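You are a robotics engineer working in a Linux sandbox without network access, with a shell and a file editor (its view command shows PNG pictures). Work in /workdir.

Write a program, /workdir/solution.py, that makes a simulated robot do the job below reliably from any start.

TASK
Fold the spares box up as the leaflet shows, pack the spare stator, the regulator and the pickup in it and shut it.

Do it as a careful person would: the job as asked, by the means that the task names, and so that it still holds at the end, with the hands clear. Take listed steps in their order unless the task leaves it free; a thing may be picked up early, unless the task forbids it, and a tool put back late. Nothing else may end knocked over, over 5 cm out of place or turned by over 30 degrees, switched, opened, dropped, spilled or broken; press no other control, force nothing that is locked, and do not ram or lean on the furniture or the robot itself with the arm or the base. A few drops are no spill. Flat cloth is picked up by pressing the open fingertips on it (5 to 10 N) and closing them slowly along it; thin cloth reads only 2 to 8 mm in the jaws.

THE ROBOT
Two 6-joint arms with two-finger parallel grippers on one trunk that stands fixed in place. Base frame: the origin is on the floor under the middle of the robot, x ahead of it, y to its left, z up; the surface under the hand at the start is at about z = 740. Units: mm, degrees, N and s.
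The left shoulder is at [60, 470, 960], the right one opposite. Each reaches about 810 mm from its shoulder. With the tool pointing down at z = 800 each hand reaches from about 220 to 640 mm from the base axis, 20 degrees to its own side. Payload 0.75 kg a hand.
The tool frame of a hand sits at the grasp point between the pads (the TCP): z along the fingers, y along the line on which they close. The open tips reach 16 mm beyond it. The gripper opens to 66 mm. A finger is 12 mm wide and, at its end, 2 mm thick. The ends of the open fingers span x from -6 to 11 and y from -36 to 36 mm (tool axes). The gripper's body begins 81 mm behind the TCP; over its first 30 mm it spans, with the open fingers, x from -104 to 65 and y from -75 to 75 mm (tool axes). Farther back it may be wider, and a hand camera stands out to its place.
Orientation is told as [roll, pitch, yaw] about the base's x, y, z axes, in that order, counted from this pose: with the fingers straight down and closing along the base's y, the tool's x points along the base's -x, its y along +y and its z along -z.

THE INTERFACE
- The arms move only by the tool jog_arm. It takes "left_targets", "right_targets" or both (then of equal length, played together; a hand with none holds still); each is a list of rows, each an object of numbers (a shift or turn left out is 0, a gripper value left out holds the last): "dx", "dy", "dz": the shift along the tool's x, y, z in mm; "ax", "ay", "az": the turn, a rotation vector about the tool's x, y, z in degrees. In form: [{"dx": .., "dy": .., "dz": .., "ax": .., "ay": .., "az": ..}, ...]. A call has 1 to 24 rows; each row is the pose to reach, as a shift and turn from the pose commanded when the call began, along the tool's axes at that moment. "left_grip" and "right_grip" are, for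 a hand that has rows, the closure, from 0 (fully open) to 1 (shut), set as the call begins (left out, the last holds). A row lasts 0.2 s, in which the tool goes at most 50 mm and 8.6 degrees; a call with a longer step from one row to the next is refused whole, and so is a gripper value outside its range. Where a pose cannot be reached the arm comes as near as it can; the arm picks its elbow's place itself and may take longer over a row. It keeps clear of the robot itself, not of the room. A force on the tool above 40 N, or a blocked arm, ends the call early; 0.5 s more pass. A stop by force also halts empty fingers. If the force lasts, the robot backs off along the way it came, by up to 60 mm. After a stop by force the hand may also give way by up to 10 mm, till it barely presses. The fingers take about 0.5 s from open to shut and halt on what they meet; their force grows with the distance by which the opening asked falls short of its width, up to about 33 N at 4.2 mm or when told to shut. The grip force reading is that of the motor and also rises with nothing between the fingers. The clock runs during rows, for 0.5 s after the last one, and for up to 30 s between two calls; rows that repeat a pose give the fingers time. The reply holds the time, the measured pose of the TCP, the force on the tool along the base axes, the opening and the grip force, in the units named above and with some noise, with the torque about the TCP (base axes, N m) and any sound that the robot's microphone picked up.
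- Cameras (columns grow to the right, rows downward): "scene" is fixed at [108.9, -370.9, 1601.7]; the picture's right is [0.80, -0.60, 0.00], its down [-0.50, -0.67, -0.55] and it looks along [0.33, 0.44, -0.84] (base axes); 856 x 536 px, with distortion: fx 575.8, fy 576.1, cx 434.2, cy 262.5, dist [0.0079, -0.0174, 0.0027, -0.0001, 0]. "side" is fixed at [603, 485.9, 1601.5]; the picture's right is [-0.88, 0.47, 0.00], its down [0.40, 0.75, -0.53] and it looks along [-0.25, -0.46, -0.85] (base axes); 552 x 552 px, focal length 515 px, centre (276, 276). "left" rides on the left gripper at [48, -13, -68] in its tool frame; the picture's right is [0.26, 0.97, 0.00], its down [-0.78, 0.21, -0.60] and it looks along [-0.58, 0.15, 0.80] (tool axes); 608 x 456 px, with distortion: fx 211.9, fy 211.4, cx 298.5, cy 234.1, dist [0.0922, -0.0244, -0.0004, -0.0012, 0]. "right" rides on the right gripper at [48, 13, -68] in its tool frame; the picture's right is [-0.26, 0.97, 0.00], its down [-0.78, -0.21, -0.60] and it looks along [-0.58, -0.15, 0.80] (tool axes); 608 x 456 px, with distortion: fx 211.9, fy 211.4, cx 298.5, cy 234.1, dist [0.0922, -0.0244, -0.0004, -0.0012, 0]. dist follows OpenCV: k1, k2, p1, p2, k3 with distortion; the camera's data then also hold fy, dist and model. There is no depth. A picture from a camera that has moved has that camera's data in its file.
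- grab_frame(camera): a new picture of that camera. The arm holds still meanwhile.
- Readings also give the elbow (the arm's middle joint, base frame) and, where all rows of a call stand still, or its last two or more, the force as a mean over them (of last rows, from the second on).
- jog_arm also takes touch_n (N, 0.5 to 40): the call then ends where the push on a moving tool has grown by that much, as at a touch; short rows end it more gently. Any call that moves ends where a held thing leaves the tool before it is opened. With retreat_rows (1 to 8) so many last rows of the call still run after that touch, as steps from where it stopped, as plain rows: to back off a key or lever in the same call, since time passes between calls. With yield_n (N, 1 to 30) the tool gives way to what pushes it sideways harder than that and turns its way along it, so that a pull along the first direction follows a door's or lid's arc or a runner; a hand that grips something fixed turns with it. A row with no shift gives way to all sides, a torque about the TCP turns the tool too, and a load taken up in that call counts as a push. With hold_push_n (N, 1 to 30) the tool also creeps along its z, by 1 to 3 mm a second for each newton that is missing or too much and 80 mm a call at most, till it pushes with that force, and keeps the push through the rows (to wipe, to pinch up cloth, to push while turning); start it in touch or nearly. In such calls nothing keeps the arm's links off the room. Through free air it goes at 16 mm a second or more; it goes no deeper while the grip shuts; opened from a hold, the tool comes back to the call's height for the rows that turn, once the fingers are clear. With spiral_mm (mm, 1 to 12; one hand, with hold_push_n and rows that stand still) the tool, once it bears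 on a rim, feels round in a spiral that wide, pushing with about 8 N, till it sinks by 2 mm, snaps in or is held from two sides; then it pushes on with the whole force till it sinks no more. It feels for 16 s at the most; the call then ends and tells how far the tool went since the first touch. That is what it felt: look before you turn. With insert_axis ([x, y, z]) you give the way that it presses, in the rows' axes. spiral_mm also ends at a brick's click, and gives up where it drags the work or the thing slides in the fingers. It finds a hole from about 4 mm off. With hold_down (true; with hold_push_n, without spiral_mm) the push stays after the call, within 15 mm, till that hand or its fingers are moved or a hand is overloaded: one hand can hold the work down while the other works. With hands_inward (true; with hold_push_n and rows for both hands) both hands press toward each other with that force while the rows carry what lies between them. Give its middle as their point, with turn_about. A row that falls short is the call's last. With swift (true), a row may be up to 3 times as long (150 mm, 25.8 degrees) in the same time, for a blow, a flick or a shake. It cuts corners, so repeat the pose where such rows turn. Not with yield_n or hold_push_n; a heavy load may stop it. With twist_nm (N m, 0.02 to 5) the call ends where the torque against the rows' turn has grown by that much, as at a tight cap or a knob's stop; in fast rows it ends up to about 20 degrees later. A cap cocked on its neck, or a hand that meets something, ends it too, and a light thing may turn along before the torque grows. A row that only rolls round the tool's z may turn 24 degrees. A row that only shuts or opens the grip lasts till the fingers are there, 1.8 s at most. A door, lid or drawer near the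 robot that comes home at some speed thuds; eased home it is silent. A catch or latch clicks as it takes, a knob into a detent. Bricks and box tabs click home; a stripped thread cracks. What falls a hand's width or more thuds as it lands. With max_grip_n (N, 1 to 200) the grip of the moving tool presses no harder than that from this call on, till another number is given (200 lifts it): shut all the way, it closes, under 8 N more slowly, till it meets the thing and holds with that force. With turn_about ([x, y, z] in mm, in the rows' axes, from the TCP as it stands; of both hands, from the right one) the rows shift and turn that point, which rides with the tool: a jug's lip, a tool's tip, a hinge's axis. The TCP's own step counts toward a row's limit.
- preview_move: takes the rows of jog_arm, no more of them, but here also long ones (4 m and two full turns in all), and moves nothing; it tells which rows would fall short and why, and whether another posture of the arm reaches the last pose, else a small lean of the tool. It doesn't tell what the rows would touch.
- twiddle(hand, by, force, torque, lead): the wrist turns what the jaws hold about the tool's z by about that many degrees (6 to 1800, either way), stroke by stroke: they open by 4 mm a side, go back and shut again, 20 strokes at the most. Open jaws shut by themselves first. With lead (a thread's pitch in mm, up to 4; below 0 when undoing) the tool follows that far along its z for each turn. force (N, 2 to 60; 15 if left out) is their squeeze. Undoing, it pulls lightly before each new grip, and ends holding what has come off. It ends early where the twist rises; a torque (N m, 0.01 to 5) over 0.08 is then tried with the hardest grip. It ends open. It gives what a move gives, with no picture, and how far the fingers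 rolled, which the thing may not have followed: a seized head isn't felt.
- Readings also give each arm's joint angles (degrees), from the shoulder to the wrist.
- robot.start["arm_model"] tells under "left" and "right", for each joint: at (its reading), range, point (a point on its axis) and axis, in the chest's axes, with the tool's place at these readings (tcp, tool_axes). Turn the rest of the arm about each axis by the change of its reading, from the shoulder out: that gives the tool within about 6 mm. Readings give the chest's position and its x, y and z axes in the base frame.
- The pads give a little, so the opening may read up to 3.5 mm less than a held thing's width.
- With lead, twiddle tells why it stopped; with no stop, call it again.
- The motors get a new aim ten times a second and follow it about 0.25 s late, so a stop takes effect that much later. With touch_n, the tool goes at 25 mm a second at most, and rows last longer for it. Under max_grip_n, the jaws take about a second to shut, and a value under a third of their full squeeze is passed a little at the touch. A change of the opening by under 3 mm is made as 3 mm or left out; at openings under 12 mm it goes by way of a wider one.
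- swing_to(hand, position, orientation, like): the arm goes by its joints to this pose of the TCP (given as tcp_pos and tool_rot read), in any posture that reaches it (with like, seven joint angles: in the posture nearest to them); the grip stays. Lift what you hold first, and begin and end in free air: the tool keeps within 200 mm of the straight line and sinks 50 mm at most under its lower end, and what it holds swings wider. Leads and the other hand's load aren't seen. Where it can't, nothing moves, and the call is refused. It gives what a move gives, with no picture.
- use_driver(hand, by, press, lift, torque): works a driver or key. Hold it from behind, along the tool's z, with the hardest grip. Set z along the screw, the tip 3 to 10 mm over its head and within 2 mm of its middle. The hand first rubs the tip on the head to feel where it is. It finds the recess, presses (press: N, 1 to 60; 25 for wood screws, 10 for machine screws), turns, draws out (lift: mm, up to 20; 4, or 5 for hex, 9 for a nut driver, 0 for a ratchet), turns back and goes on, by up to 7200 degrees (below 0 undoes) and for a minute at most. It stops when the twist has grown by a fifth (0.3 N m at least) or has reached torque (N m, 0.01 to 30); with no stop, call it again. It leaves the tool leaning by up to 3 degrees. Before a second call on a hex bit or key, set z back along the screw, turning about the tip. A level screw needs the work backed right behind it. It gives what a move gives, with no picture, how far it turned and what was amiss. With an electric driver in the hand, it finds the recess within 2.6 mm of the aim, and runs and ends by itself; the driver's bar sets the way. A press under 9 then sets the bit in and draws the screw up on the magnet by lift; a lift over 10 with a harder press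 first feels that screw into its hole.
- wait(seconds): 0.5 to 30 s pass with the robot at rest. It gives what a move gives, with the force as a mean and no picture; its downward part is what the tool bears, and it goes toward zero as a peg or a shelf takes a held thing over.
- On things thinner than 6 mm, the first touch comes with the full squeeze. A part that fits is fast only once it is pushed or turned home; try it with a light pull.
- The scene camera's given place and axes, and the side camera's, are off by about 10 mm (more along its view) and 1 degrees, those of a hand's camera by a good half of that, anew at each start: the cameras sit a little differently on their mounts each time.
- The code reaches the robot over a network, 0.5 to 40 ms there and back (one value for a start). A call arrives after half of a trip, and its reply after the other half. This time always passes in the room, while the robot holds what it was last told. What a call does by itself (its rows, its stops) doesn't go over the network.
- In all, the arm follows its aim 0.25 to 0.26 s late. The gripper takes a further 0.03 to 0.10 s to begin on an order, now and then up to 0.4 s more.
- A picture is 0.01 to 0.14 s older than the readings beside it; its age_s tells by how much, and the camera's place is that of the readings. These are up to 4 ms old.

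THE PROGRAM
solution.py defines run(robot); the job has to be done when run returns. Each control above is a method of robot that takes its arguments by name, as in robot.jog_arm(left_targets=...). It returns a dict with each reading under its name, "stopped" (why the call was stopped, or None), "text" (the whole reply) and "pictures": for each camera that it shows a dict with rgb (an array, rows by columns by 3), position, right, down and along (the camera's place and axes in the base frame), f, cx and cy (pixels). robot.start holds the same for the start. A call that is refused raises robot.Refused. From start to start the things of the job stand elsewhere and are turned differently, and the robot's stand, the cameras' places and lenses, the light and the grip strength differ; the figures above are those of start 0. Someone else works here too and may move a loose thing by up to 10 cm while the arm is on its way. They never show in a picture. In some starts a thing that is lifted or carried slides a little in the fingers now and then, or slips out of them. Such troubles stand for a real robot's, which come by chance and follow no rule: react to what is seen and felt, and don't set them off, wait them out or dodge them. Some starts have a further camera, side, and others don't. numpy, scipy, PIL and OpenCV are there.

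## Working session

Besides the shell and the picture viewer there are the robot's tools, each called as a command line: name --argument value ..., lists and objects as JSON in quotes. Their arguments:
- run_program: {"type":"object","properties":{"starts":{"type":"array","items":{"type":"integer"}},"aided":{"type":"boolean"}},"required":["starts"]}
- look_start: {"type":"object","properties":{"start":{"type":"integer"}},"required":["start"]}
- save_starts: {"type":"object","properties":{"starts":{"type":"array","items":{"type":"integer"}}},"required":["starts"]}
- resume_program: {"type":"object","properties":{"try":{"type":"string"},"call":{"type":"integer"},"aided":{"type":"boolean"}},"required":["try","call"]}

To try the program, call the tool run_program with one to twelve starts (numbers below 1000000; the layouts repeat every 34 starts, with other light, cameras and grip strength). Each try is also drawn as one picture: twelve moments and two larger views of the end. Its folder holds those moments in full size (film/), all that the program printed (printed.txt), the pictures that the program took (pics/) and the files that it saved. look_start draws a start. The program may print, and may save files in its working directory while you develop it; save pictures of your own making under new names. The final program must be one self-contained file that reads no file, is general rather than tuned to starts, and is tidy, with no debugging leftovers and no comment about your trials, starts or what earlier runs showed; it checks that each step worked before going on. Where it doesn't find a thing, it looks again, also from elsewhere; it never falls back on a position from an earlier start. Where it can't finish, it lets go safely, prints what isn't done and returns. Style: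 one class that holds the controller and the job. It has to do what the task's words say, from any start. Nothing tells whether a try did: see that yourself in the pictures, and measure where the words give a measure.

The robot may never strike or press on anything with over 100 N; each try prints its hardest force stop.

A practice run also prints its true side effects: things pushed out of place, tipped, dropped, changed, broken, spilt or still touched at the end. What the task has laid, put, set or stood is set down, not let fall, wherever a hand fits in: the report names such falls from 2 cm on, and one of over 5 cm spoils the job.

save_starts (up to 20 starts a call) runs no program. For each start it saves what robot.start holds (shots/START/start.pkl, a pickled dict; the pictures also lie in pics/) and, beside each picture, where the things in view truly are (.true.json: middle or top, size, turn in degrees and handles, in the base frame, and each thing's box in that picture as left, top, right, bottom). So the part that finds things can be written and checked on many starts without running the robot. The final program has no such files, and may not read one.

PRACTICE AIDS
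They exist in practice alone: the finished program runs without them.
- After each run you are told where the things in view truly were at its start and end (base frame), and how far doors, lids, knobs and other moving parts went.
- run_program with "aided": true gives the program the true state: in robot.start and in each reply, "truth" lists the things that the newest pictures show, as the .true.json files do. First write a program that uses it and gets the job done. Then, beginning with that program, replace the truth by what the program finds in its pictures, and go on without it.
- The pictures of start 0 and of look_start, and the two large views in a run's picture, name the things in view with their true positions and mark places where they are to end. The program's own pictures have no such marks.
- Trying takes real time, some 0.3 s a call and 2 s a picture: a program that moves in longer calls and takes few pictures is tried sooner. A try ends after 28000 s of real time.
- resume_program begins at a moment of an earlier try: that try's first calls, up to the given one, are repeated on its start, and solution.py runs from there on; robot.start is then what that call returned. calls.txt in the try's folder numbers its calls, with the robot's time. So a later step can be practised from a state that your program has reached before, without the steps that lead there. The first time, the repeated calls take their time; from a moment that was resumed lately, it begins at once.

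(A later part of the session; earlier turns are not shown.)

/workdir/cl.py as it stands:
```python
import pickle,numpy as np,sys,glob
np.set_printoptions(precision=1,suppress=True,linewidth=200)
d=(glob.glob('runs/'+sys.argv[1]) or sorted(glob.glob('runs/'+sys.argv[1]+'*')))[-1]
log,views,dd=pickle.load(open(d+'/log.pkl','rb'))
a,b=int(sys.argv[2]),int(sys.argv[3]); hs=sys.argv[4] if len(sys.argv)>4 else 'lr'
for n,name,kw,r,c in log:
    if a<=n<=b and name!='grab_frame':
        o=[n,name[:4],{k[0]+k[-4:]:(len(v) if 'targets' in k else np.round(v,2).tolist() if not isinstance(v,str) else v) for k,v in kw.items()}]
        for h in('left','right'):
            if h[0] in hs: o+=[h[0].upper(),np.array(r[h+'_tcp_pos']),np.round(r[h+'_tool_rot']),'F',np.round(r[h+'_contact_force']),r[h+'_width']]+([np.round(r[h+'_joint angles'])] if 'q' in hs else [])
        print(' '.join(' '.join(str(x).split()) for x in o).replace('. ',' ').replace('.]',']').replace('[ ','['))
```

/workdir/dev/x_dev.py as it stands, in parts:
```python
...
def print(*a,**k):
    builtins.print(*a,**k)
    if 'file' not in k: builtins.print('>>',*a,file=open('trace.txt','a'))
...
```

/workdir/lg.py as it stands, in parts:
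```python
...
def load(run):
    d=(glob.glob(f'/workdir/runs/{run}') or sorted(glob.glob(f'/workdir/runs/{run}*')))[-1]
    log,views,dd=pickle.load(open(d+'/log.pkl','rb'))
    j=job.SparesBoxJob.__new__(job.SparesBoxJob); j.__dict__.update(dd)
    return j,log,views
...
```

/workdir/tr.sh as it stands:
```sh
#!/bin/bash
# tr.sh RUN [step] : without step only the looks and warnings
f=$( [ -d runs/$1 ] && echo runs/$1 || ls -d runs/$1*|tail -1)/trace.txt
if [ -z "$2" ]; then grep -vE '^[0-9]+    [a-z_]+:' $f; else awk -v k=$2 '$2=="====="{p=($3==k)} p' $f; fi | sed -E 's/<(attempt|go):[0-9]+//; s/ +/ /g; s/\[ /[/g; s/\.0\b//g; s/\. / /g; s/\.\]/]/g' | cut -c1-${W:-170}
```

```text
truly, at the end (base frame, mm): spares box middle [389.0, -85.0, 741.0], turned 3.0 degrees; spares box inside top [389.0, -83.0, 743.0], turned 3.0 degrees; spares box wall top middle [392.0, -158.0, 793.0], turned to 80.4 degrees (shut 90.0, open 0.0); spares box front wall middle [392.0, -161.0, 767.0], turned to 89.5 degrees (shut 90.0, open 0.0); spares box lid flap middle [392.0, -150.0, 773.0], turned to 87.9 degrees (shut 90.0, open 0.0); spares box inner wall middle [392.0, -154.0, 769.0], turned to 98.7 degrees (shut 90.0, open 0.0); spares box lid middle [388.0, -78.0, 793.0], turned to 91.7 degrees (shut 90.0, open 0.0); spares box left lid wing middle [300.0, -85.0, 774.0], turned to 99.9 degrees (shut 90.0, open 0.0); spares box left side middle [292.0, -90.0, 767.0], turned to 90.0 degrees (shut 90.0, open 0.0); spares box right lid wing middle [481.0, -76.0, 774.0], turned to 89.3 degrees (shut 90.0, open 0.0); spares box right side middle [485.0, -80.0, 767.0], turned to 89.8 degrees (shut 90.0, open 0.0); nozzle cap middle [360.0, -554.0, 757.0], turned 90.0 degrees; nozzle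 cap middle [426.0, -554.0, 757.0], turned 93.0 degrees; spares box back wall middle [385.0, -7.0, 767.0], turned to 87.5 degrees (shut 90.0, open 0.0); nozzle middle [510.0, -545.0, 764.0], turned 90.0 degrees; nozzle middle [510.0, -595.0, 764.0], turned 90.0 degrees
truly, parts that move: spares box back wall turns from 90 (shut) to 0 (open) degrees: -0 at the start, -3.4 to 90.5 on the way, 87.5 at the end; spares box left back ear turns from 90 (shut) to 0 (open) degrees: 0 at the start, -78.9 to 163.5 on the way, 89.5 at the end; spares box left side turns from 90 (shut) to 0 (open) degrees: 0 at the start, 0 to 161.6 on the way, 90 at the end; spares box lid turns from 90 (shut) to 0 (open) degrees: 0 at the start, -0.3 to 92.5 on the way, 91.7 at the end; spares box left lid wing turns from 90 (shut) to 0 (open) degrees: 0 at the start, 0 to 172 on the way, 99.9 at the end; spares box front wall turns from 90 (shut) to 0 (open) degrees: -0 at the start, -3.6 to 90.6 on the way, 89.5 at the end; spares box left front ear turns from 90 (shut) to 0 (open) degrees: -0 at the start, -78.9 to 164.3 on the way, 89.6 at the end; spares box right back ear turns from 90 (shut) to 0 (open) degrees: 0 at the start, -77.9 to 163 on the way, 89.4 at the end
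Trying to fold the lid's flap and wings: stopped in row 2 (left hand): the force on the tool passed its limit at 40 N (the readings are from after the stop); the commanded pose is now the measured one.
DONE 841

start 129: the program ran to its end; ended at 1032 s after 726 calls; force stops 0; side effects: none; picture: runs/083_start129/film.png
truly, at the start (base frame, mm): spares box middle [385.0, 11.0, 741.0], turned 21.0 degrees; spare stator middle [524.0, -324.0, 753.0], turned -143.0 degrees; spares box inside top [384.0, 13.0, 743.0], turned 21.0 degrees; regulator middle [374.0, -292.0, 751.0], turned 101.0 degrees; pickup middle [486.0, -209.0, 750.0], turned 10.0 degrees; spares box inner wall middle [441.0, -138.0, 741.0], turned to -0.0 degrees (shut 90.0, open 0.0); spares box left back ear middle [235.0, 64.0, 741.0], turned to 0.0 degrees (shut 90.0, open 0.0); spares box left side middle [270.0, -31.0, 741.0], turned to 0.0 degrees (shut 90.0, open 0.0); spares box back wall middle [349.0, 107.0, 741.0], turned to -0.0 degrees (shut 90.0, open 0.0); spares box wall top middle [431.0, -111.0, 741.0], turned to -0.0 degrees (shut 90.0, open 0.0); spares box left front ear middle [306.0, -127.0, 741.0], turned to -0.0 degrees (shut 90.0, open 0.0); spares box left lid wing middle [209.0, 162.0, 741.0], turned to 0.0 degrees (shut 90.0, open 0.0); spares box front wall middle [421.0, -84.0, 741.0], turned to -0.0 degrees (shut 90.0, open 0.0); spares box lid middle [315.0, 198.0, 741.0], turned to 0.0 degrees (shut 90.0, open 0.0); spares box right back ear middle [463.0, 150.0, 741.0], turned to 0.0 degrees (shut 90.0, open 0.0); spares box right side middle [499.0, 54.0, 741.0], turned to 0.0 degrees (shut 90.0, open 0.0)
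truly, at the end (base frame, mm): spares box middle [391.0, -80.0, 741.0], turned 2.0 degrees; spares box inside top [391.0, -78.0, 743.0], turned 2.0 degrees; spares box wall top middle [394.0, -153.0, 793.0], turned to 80.5 degrees (shut 90.0, open 0.0); spares box front wall middle [394.0, -156.0, 767.0], turned to 89.5 degrees (shut 90.0, open 0.0); spares box inner wall middle [394.0, -149.0, 769.0], turned to 98.5 degrees (shut 90.0, open 0.0); spares box lid flap middle [393.0, -145.0, 773.0], turned to 87.6 degrees (shut 90.0, open 0.0); spares box lid middle [390.0, -72.0, 793.0], turned to 92.0 degrees (shut 90.0, open 0.0); spares box left lid wing middle [298.0, -80.0, 774.0], turned to 88.8 degrees (shut 90.0, open 0.0); spares box left side middle [294.0, -84.0, 767.0], turned to 90.1 degrees (shut 90.0, open 0.0); spares box right lid wing middle [483.0, -72.0, 774.0], turned to 89.1 degrees (shut 90.0, open 0.0); spares box right side middle [487.0, -76.0, 767.0], turned to 89.9 degrees (shut 90.0, open 0.0); spares box back wall middle [387.0, -2.0, 767.0], turned to 87.5 degrees (shut 90.0, open 0.0); leaflet middle [693.0, 198.0, 873.0], turned -99.0 degrees; nozzle middle [410.0, -695.0, 764.0], turned 90.0 degrees; nozzle cap middle [326.0, -704.0, 757.0], turned 93.0 degrees
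truly, parts that move: spares box inner wall turns from 90 (shut) to 0 (open) degrees: -0 at the start, -0 to 109.6 on the way, 98.5 at the end; spares box left back ear turns from 90 (shut) to 0 (open) degrees: 0 at the start, -78.9 to 163.2 on the way, 89.5 at the end; spares box left side turns from 90 (shut) to 0 (open) degrees: 0 at the start, 0 to 161.6 on the way, 90.1 at the end; spares box back wall turns from 90 (shut) to 0 (open) degrees: -0 at the start, -2.8 to 90.5 on the way, 87.5 at the end; spares box wall top turns from 90 (shut) to 0 (open) degrees: -0 at the start, -0.7 to 98.5 on the way, 80.5 at the end; spares box left front ear turns from 90 (shut) to 0 (open) degrees: -0 at the start, -78.9 to 164.3 on the way, 89.6 at the end; spares box left lid wing turns from 90 (shut) to 0 (open) degrees: 0 at the start, 0 to 172 on the way, 88.8 at the end; spares box front wall turns from 90 (shut) to 0 (open) degrees: -0 at the start, -2.7 to 90.6 on the way, 89.5 at the end
DONE 726

start 132: the program ran to its end; ended at 1052 s after 739 calls; force stops 0; side effects: none; picture: runs/083_start132/film.png
truly, at the start (base frame, mm): spares box middle [381.0, -17.0, 741.0], turned 35.0 degrees; spare stator middle [502.0, -373.0, 753.0], turned 78.0 degrees; spares box inside top [380.0, -16.0, 743.0], turned 35.0 degrees; regulator middle [294.0, -235.0, 751.0], turned -1.0 degrees; pickup middle [337.0, -368.0, 750.0], turned 32.0 degrees; spares box left back ear middle [223.0, -4.0, 741.0], turned to 0.0 degrees (shut 90.0, open 0.0); spares box left side middle [282.0, -88.0, 741.0], turned to 0.0 degrees (shut 90.0, open 0.0); spares box back wall middle [322.0, 66.0, 741.0], turned to -0.0 degrees (shut 90.0, open 0.0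); spares box left lid wing middle [173.0, 84.0, 741.0], turned to 0.0 degrees (shut 90.0, open 0.0); spares box left front ear middle [341.0, -171.0, 741.0], turned to -0.0 degrees (shut 90.0, open 0.0); spares box lid middle [266.0, 146.0, 741.0], turned to -0.0 degrees (shut 90.0, open 0.0); spares box front wall middle [440.0, -101.0, 741.0], turned to -0.0 degrees (shut 90.0, open 0.0); spares box wall top middle [457.0, -124.0, 741.0], turned to -0.0 degrees (shut 90.0, open 0.0); spares box right back ear middle [422.0, 136.0, 741.0], turned to 0.0 degrees (shut 90.0, open 0.0); spares box right side middle [481.0, 53.0, 741.0], turned to 0.0 degrees (shut 90.0, open 0.0); spares box inner wall middle [473.0, -148.0, 741.0], turned to -0.0 degrees (shut 90.0, open 0.0)
truly, at the end (base frame, mm): spares box middle [387.0, -92.0, 741.0], turned 2.0 degrees; spares box inside top [387.0, -90.0, 743.0], turned 2.0 degrees; spares box wall top middle [390.0, -165.0, 793.0], turned to 79.3 degrees (shut 90.0, open 0.0); spares box left front ear middle [322.0, -168.0, 767.0], turned to 89.6 degrees (shut 90.0, open 0.0); spares box front wall middle [390.0, -169.0, 767.0], turned to 89.5 degrees (shut 90.0, open 0.0); spares box inner wall middle [390.0, -161.0, 769.0], turned to 99.8 degrees (shut 90.0, open 0.0); spares box lid flap middle [390.0, -157.0, 771.0], turned to 87.1 degrees (shut 90.0, open 0.0); spares box lid middle [387.0, -85.0, 792.0], turned to 92.6 degrees (shut 90.0, open 0.0); spares box left lid wing middle [295.0, -91.0, 773.0], turned to 88.6 degrees (shut 90.0, open 0.0); spares box left side middle [290.0, -95.0, 767.0], turned to 89.5 degrees (shut 90.0, open 0.0); spares box right lid wing middle [479.0, -84.0, 773.0], turned to 88.9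 degrees (shut 90.0, open 0.0); spares box right side middle [484.0, -88.0, 767.0], turned to 89.8 degrees (shut 90.0, open 0.0); spares box back wall middle [384.0, -14.0, 767.0], turned to 87.5 degrees (shut 90.0, open 0.0)
truly, parts that move: spares box left back ear turns from 90 (shut) to 0 (open) degrees: 0 at the start, -77.5 to 163.2 on the way, 89.4 at the end; spares box left side turns from 90 (shut) to 0 (open) degrees: 0 at the start, 0 to 160.9 on the way, 89.5 at the end; spares box back wall turns from 90 (shut) to 0 (open) degrees: -0 at the start, -2.8 to 90.5 on the way, 87.5 at the end; spares box left lid wing turns from 90 (shut) to 0 (open) degrees: 0 at the start, 0 to 172 on the way, 88.6 at the end; spares box left front ear turns from 90 (shut) to 0 (open) degrees: -0 at the start, -77.6 to 165 on the way, 89.6 at the end; spares box lid turns from 90 (shut) to 0 (open) degrees: -0 at the start, -0.5 to 92.9 on the way, 92.6 at the end; spares box front wall turns from 90 (shut) to 0 (open) degrees: -0 at the start, -2.6 to 90.6 on the way, 89.5 at the end; spares box wall top turns from 90 (shut) to 0 (open) degrees: -0 at the start, -0.6 to 98.5 on the way, 79.3 at the end
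DONE 739

start 135: the program ran to its end; ended at 1217 s after 853 calls; force stops 0; side effects: none; picture: runs/083_start135/film.png
truly, at the start (base frame, mm): spares box middle [462.0, 182.0, 741.0], turned -10.0 degrees; spare stator middle [611.0, -157.0, 753.0], turned 25.0 degrees; spares box inside top [463.0, 184.0, 743.0], turned -10.0 degrees; regulator middle [451.0, -85.0, 751.0], turned 62.0 degrees; pickup middle [326.0, -34.0, 750.0], turned 108.0 degrees; spares box left side middle [342.0, 204.0, 741.0], turned to 0.0 degrees (shut 90.0, open 0.0); spares box left back ear middle [361.0, 304.0, 741.0], turned to 0.0 degrees (shut 90.0, open 0.0); spares box left front ear middle [324.0, 103.0, 741.0], turned to -0.0 degrees (shut 90.0, open 0.0); spares box back wall middle [481.0, 283.0, 741.0], turned to -0.0 degrees (shut 90.0, open 0.0); spares box front wall middle [444.0, 81.0, 741.0], turned to -0.0 degrees (shut 90.0, open 0.0); spares box wall top middle [439.0, 53.0, 741.0], turned to -0.0 degrees (shut 90.0, open 0.0); spares box left lid wing middle [389.0, 401.0, 741.0], turned to 0.0 degrees (shut 90.0, open 0.0); spares box inner wall middle [434.0, 25.0, 741.0], turned to -0.0 degrees (shut 90.0, open 0.0); spares box lid middle [498.0, 378.0, 741.0], turned to 0.0 degrees (shut 90.0, open 0.0); spares box right side middle [583.0, 160.0, 741.0], turned to 0.0 degrees (shut 90.0, open 0.0); spares box right back ear middle [601.0, 260.0, 741.0], turned to 0.0 degrees (shut 90.0, open 0.0)
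truly, at the end (base frame, mm): spares box middle [392.0, -79.0, 741.0], turned 1.0 degrees; spares box inside top [392.0, -77.0, 743.0], turned 1.0 degrees; spares box wall top middle [393.0, -152.0, 793.0], turned to 80.3 degrees (shut 90.0, open 0.0); spares box front wall middle [393.0, -156.0, 767.0], turned to 89.5 degrees (shut 90.0, open 0.0); spares box inner wall middle [393.0, -149.0, 769.0], turned to 98.8 degrees (shut 90.0, open 0.0); spares box lid flap middle [393.0, -144.0, 772.0], turned to 87.5 degrees (shut 90.0, open 0.0); spares box lid middle [392.0, -72.0, 793.0], turned to 92.2 degrees (shut 90.0, open 0.0); spares box left lid wing middle [300.0, -76.0, 773.0], turned to 88.8 degrees (shut 90.0, open 0.0); spares box left side middle [295.0, -80.0, 767.0], turned to 89.9 degrees (shut 90.0, open 0.0); spares box right lid wing middle [484.0, -74.0, 773.0], turned to 89.7 degrees (shut 90.0, open 0.0); spares box right side middle [489.0, -78.0, 767.0], turned to 89.8 degrees (shut 90.0, open 0.0); nozzle cap middle [360.0, -554.0, 757.0], turned 90.0 degrees; nozzle cap middle [426.0, -554.0, 757.0], turned 93.0 degrees; spares box back wall middle [391.0, -1.0, 767.0], turned to 87.5 degrees (shut 90.0, open 0.0); nozzle middle [510.0, -545.0, 764.0], turned 90.0 degrees; nozzle middle [510.0, -595.0, 764.0], turned 90.0 degrees
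truly, parts that move: spares box left side turns from 90 (shut) to 0 (open) degrees: 0 at the start, 0 to 161.8 on the way, 89.9 at the end; spares box left back ear turns from 90 (shut) to 0 (open) degrees: 0 at the start, -78.9 to 163.9 on the way, 89.5 at the end; spares box left front ear turns from 90 (shut) to 0 (open) degrees: -0 at the start, -78.9 to 162.4 on the way, 89.6 at the end; spares box back wall turns from 90 (shut) to 0 (open) degrees: -0 at the start, -2.4 to 90.5 on the way, 87.5 at the end; spares box front wall turns from 90 (shut) to 0 (open) degrees: -0 at the start, -3.1 to 90.6 on the way, 89.5 at the end; spares box wall top turns from 90 (shut) to 0 (open) degrees: -0 at the start, -0.7 to 98.5 on the way, 80.3 at the end; spares box left lid wing turns from 90 (shut) to 0 (open) degrees: 0 at the start, 0 to 172 on the way, 88.8 at the end; spares box inner wall turns from 90 (shut) to 0 (open) degrees: -0 at the start, -0 to 108.5 on the way, 98.8 at the end
Trying to move the regulator out of the way: stopped in row 10 (right hand): the held thing left the tool; the commanded pose is now the measured one.
DONE 853
```

```bash
cd /workdir; W=200 ./tr.sh 083_start111 17 | cut -c1-200; python3 - <<'E'
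import pickle
log,views,job=pickle.load(open('runs/083_start111/log.pkl','rb'))
print(views[-1][4]['regulator'])
E
python3 - <<'E'
from PIL import Image
im=Image.open('/workdir/runs/083_start111/film.png'); im.crop((0,600,1280,1000)).save('/workdir/m.png')
E
```

```text
670 ===== 17 pack the regulator ('regulator',) 924.4 42:20
676 P regulator 0.81 [419 -268] err -11,6,-1 tilt 0
680 pick:1343<pack:1411 r tip [25.7 -181.8 4.5] miss [1.4 -0.7 1.5] F [1 -1 1] w 65.9
>> Trying to pack the regulator: the jaws missed the regulator.
681 LETGO None
683 let_go:1659<let_go:1796 r tip [26 -178.7 69.9] miss [-0.7 -3.1 -0.3] F [0 -1 -2] w 0
690 L search:899<relocate:922 4 364 0.62 [390 -86.4 1.2] [391, -84] 1 
690 L search:899<relocate:922 4 363 0.62 [390 -86.4 1.2] [391, -84] 1 
694 P regulator 0.22 [456 -300] err -20,37,167 tilt 0
>> Trying to pack the regulator: the regulator isn't where it was.
694 LETGO None
696 let_go:1659<let_go:1796 r tip [35.3 -201.8 136 ] miss [-0.8 0.3 -1.6] F [1 1 -2] w 65.9
702 L search:899<relocate:922 4 349 0.61 [389.7 -86.4 1.1] [391, -84] 1 
702 L search:899<relocate:922 4 350 0.61 [389.6 -86.4 1 ] [391, -84] 1 
712 S regulator 0.86 [472 -343] err -4,-6,-1 tilt 0 | pickup 0.84 [281 -271] err -2,-3,-1 tilt 0 | stator 0.41 [197 -113] err -151,-30,-14 tilt 0
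718 P regulator 0.81 [471 -343] err -5,-6,-1 tilt 0
722 pick:1343<pack:1411 r tip [77 -257.9 5.9] miss [-0.4 -0 0.1] F [-1 -2 2] w 65.9
724 pack:1417 r tip [78.2 -256.5 48.6] miss [-1.5 -1.4 1.5] F [-0 1 -4] w 55.1
727 L pack:1420 2 152 0.5 [389.3 -86.4 1 ] [391, -84] 1 
728 # ['stopped in row 11 (right hand): the held thing left the tool; the commanded pose is now the measured one']
>> Trying to pack the regulator: stopped in row 11 (right hand): the held thing left the tool; the commanded pose is now the measured one.
728 LETGO None
730 let_go:1659<let_go:1796 r tip [46.2 -1.9 155.8] miss [-2.6 -3.7 -16.1] F [1 0 -2] w 0
736 L search:899<relocate:922 4 421 0.6 [389.8 -86.4 1.1] [391, -84] 1 
736 L search:899<relocate:922 4 421 0.6 [389.8 -86.3 1.1] [391, -84] 1 
746 S pickup 0.84 [281 -271] err -2,-3,-1 tilt 0 | regulator 0.40 [442 -110] err 6,18,1 tilt 59 | stator 0.29 [210 -220] err -138,-137,15 tilt 0
754 S pickup 0.84 [281 -271] err -2,-3,-1 tilt 0 | regulator 0.54 [530 -12] err 94,116,5 tilt 59 | stator 0.32 [184 -53] err -164,30,21 tilt 0
766 S pickup 0.89 [279 -273] err -4,-5,-5 tilt 0 | regulator 0.54 [530 -12] err 94,116,5 tilt 59 | stator 0.38 [394 -154] err 46,-71,-16 tilt 0
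>> Trying to pack the regulator: not all parts are to be seen.
766 LETGO None
774 L search:899<relocate:922 4 511 0.57 [389.8 -86.3 1 ] [391, -84] 1 
774 L search:899<relocate:922 4 509 0.56 [389.8 -86.2 1 ] [391, -84] 1 
783 S pickup 0.85 [281 -271] err -2,-3,-1 tilt 0 | stator 0.43 [198 -118] err -150,-35,2 tilt 0 | regulator 0.39 [442 -110] err 6,18,1 tilt 59
791 S pickup 0.85 [281 -271] err -2,-3,-1 tilt 0 | regulator 0.53 [530 -14] err 94,114,5 tilt 59 | stator 0.43 [198 -118] err -150,-35,2 tilt 0
803 S pickup 0.90 [279 -273] err -4,-5,-3 tilt 0 | regulator 0.54 [274 -88] err -162,40,-179 tilt 59 | stator 0.43 [198 -118] err -150,-35,2 tilt 0
>> Trying to pack the regulator: not all parts are to be seen.
>> GAVE UP 17 pack the regulator 803
{'name': 'regulator', 'centre': [436.0, -128.0, 772.0], 'size': [56.0, 58.0, 22.0], 'yaw': -89.0, 'tilt': 59, 'foot_top_z': [743.0, 802.0], 'call': 803}
```

View /workdir/m.png

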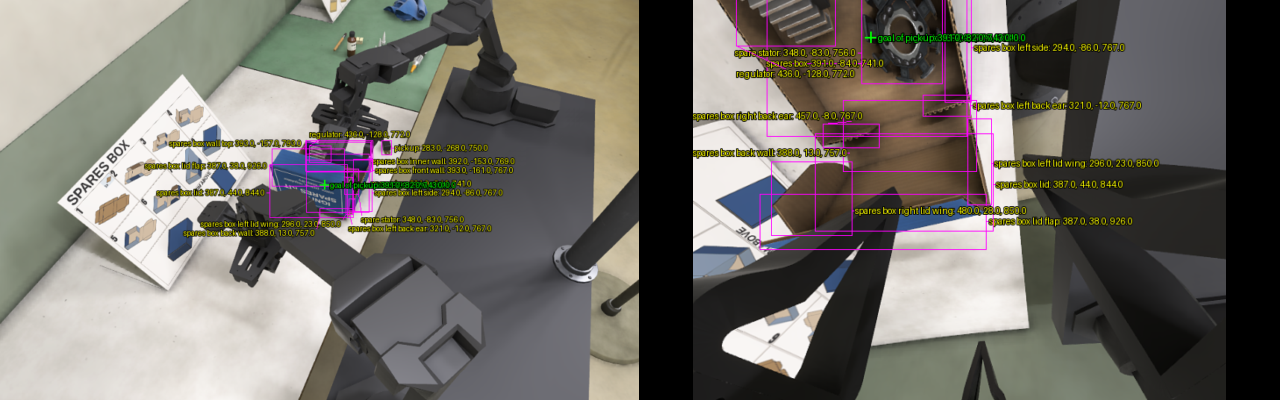

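```bash
cd /workdir; python3 - <<'E'
import pickle
log,views,job=pickle.load(open('runs/083_start111/log.pkl','rb'))
for n,w,st,cov,tr,wd in views:
    if 716<n<735 and 'regulator' in tr: print(n,w['camera'],{k:tr['regulator'][k] for k in('centre','yaw','tilt','call')})
E
python3 cl.py 083_start111 723 729 r | cut -c1-200; grep -l "left the tool\|slipped" runs/0[678]*/printed.txt | while read f; do echo $f $(grep -h "left the tool\|slipped" $f | cut -c1-90); done; W=200 ./tr.sh 083_start135 | grep -B3 -A8 "left the tool" | cut -c1-170 | head -20; ls -d runs/0[678]*_start* | wc -l
```

```text
718 right {'centre': [476.0, -337.0, 751.0], 'yaw': -151.0, 'tilt': 0, 'call': 718}
726 right {'centre': [439.0, -226.0, 792.0], 'yaw': -88.0, 'tilt': 2, 'call': 726}
727 scene {'centre': [439.0, -226.0, 792.0], 'yaw': -88.0, 'tilt': 2, 'call': 727}
733 left {'centre': [436.0, -128.0, 772.0], 'yaw': -89.0, 'tilt': 59, 'call': 733}
734 right {'centre': [436.0, -128.0, 772.0], 'yaw': -89.0, 'tilt': 59, 'call': 734}
723 jog_ {'rgets': 1, 'rgrip': 1.0} R [476.5 -337.1 761 ] [1 -2 -61] F [-2 -1 2] 55.1
724 jog_ {'rgets': 4} R [478.4 -336.1 804 ] [1 -2 -61] F [-0 0 -4] 55.1
725 jog_ {'rgets': 15} R [441.8 -220.7 804.4] [-1 -2 2] F [-3 -2 0] 55.1
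728 jog_ {'rgets': 14} R [434.8 -81 829.2] [-0 -2 2] F [-1 -0 -1] 0.0
729 swin {'hhand': 'left', 'ption': [342.4, 309.7, 921.4], 'otion': [1.5, 3.2, -6.1], 'llike': [29.7, 2.0, 0.0, 115.1, -0.1, 66.4, 23.5]} R [434.8 -81.1 829.2] [-0 -2 2] F [0 -1 1] 0.0
runs/062_start14/printed.txt Trying to pack the regulator: stopped in row 5 (right hand): the held thing left the tool;
runs/063_start52/printed.txt Trying to move the stator out of the way: stopped in row 4 (right hand): the held thing le
runs/083_start111/printed.txt Trying to pack the regulator: stopped in row 11 (right hand): the held thing left the tool
runs/083_start135/printed.txt Trying to move the regulator out of the way: stopped in row 10 (right hand): the held thin
45 P stator 0.83 [615 -167] err 4,-10,1 tilt 0
57 ===== 3 move the regulator out of the way ('regulator',) 114.8 29:57
63 P regulator 0.81 [455 -94] err 4,-9,0 tilt 0
67 # ['stopped in row 10 (right hand): the held thing left the tool; the commanded pose is now the measured one']
>> Trying to move the regulator out of the way: stopped in row 10 (right hand): the held thing left the tool; the commanded pose is now the measured one.
67 LETGO None
75 L search:899<relocate:922 4 720 0.95 [467.6 176.7 -10.4] [462, 182] -10 
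75 L search:899<relocate:922 4 720 0.95 [467.6 176.7 -10.4] [462, 182] -10 
85 S regulator 0.88 [453 -140] err 3,-8,0 tilt 0 | stator 0.84 [575 -264] err 2,-8,0 tilt 0 | pickup 0.83 [329 -41] err 3,-7,0 tilt 0
91 P regulator 0.80 [453 -140] err 3,-8,0 tilt 0
100 ===== 4 move the pickup out of the way ('pickup',) 199.5 31:22
106 P pickup 0.69 [331 -41] err 5,-7,2 tilt 0
115 ===== 5 raise the far side ('+',) 220.5 31:36
63
```

```bash
cd /workdir; ls; ls dev; wc -l dev/*.py; ls runs | tail -30
```

```text
angs.py
blank.png
build.py
calfit.pkl
cl.py
dev
insp.pkl
job.py
leaf.png
leaf.py
lg.py
m.png
m2.png
m3.png
mont.py
old
ov.py
peek.py
pics
pr.sh
pv.py
queue.txt
rm.sh
rs.sh
runs
sheet.py
sheet0.png
sheet12.png
sheet24.png
shots
sm.sh
solution.py
start0
sub.py
t1.py
t10.py
t11.py
t12.py
t13.py
t14.py
t15.py
t16.py
t17.py
t18.py
t19.py
t2.py
t20.py
t21.py
t22.py
t23.py
t24.py
t25.py
t26.py
t27.py
t28.py
t29.py
t3.py
t30.py
t31.py
t32.py
t33.py
t34.py
t4.py
t5.py
t6.py
t7.py
t8.py
t9.py
tr.sh
util.py
wings.py
a_head.py
b_motion.py
c_vision.py
cc_parts.py
d_fold.py
e1.py
e10.py
e11.py
e12.py
e13.py
e14.py
e15.py
e16.py
e2.py
e3.py
e4.py
e5.py
e6.py
e7.py
e8.py
e9.py
e_pack.py
exp_cal.py
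f_job.py
g0.py
g1.py
x_dev.py
   168 dev/a_head.py
   206 dev/b_motion.py
   323 dev/c_vision.py
   156 dev/cc_parts.py
   384 dev/d_fold.py
    23 dev/e1.py
    16 dev/e10.py
    17 dev/e11.py
    13 dev/e12.py
    20 dev/e13.py
    20 dev/e14.py
    24 dev/e15.py
     5 dev/e16.py
    26 dev/e2.py
    18 dev/e3.py
    16 dev/e4.py
    20 dev/e5.py
    24 dev/e6.py
    19 dev/e7.py
    13 dev/e8.py
    20 dev/e9.py
   239 dev/e_pack.py
    29 dev/exp_cal.py
   229 dev/f_job.py
     3 dev/g0.py
     7 dev/g1.py
   156 dev/x_dev.py
  2194 total
076_start57
076_start58
076_start59
076_start60
076_start61
077_start60
078_start63
078_start65
078_start66
078_start70
078_start73
078_start75
078_start79
078_start94
079_start63
080_start79
081_start57
082_start60
083_start102
083_start103
083_start105
083_start110
083_start111
083_start114
083_start115
083_start118
083_start122
083_start129
083_start132
083_start135
```

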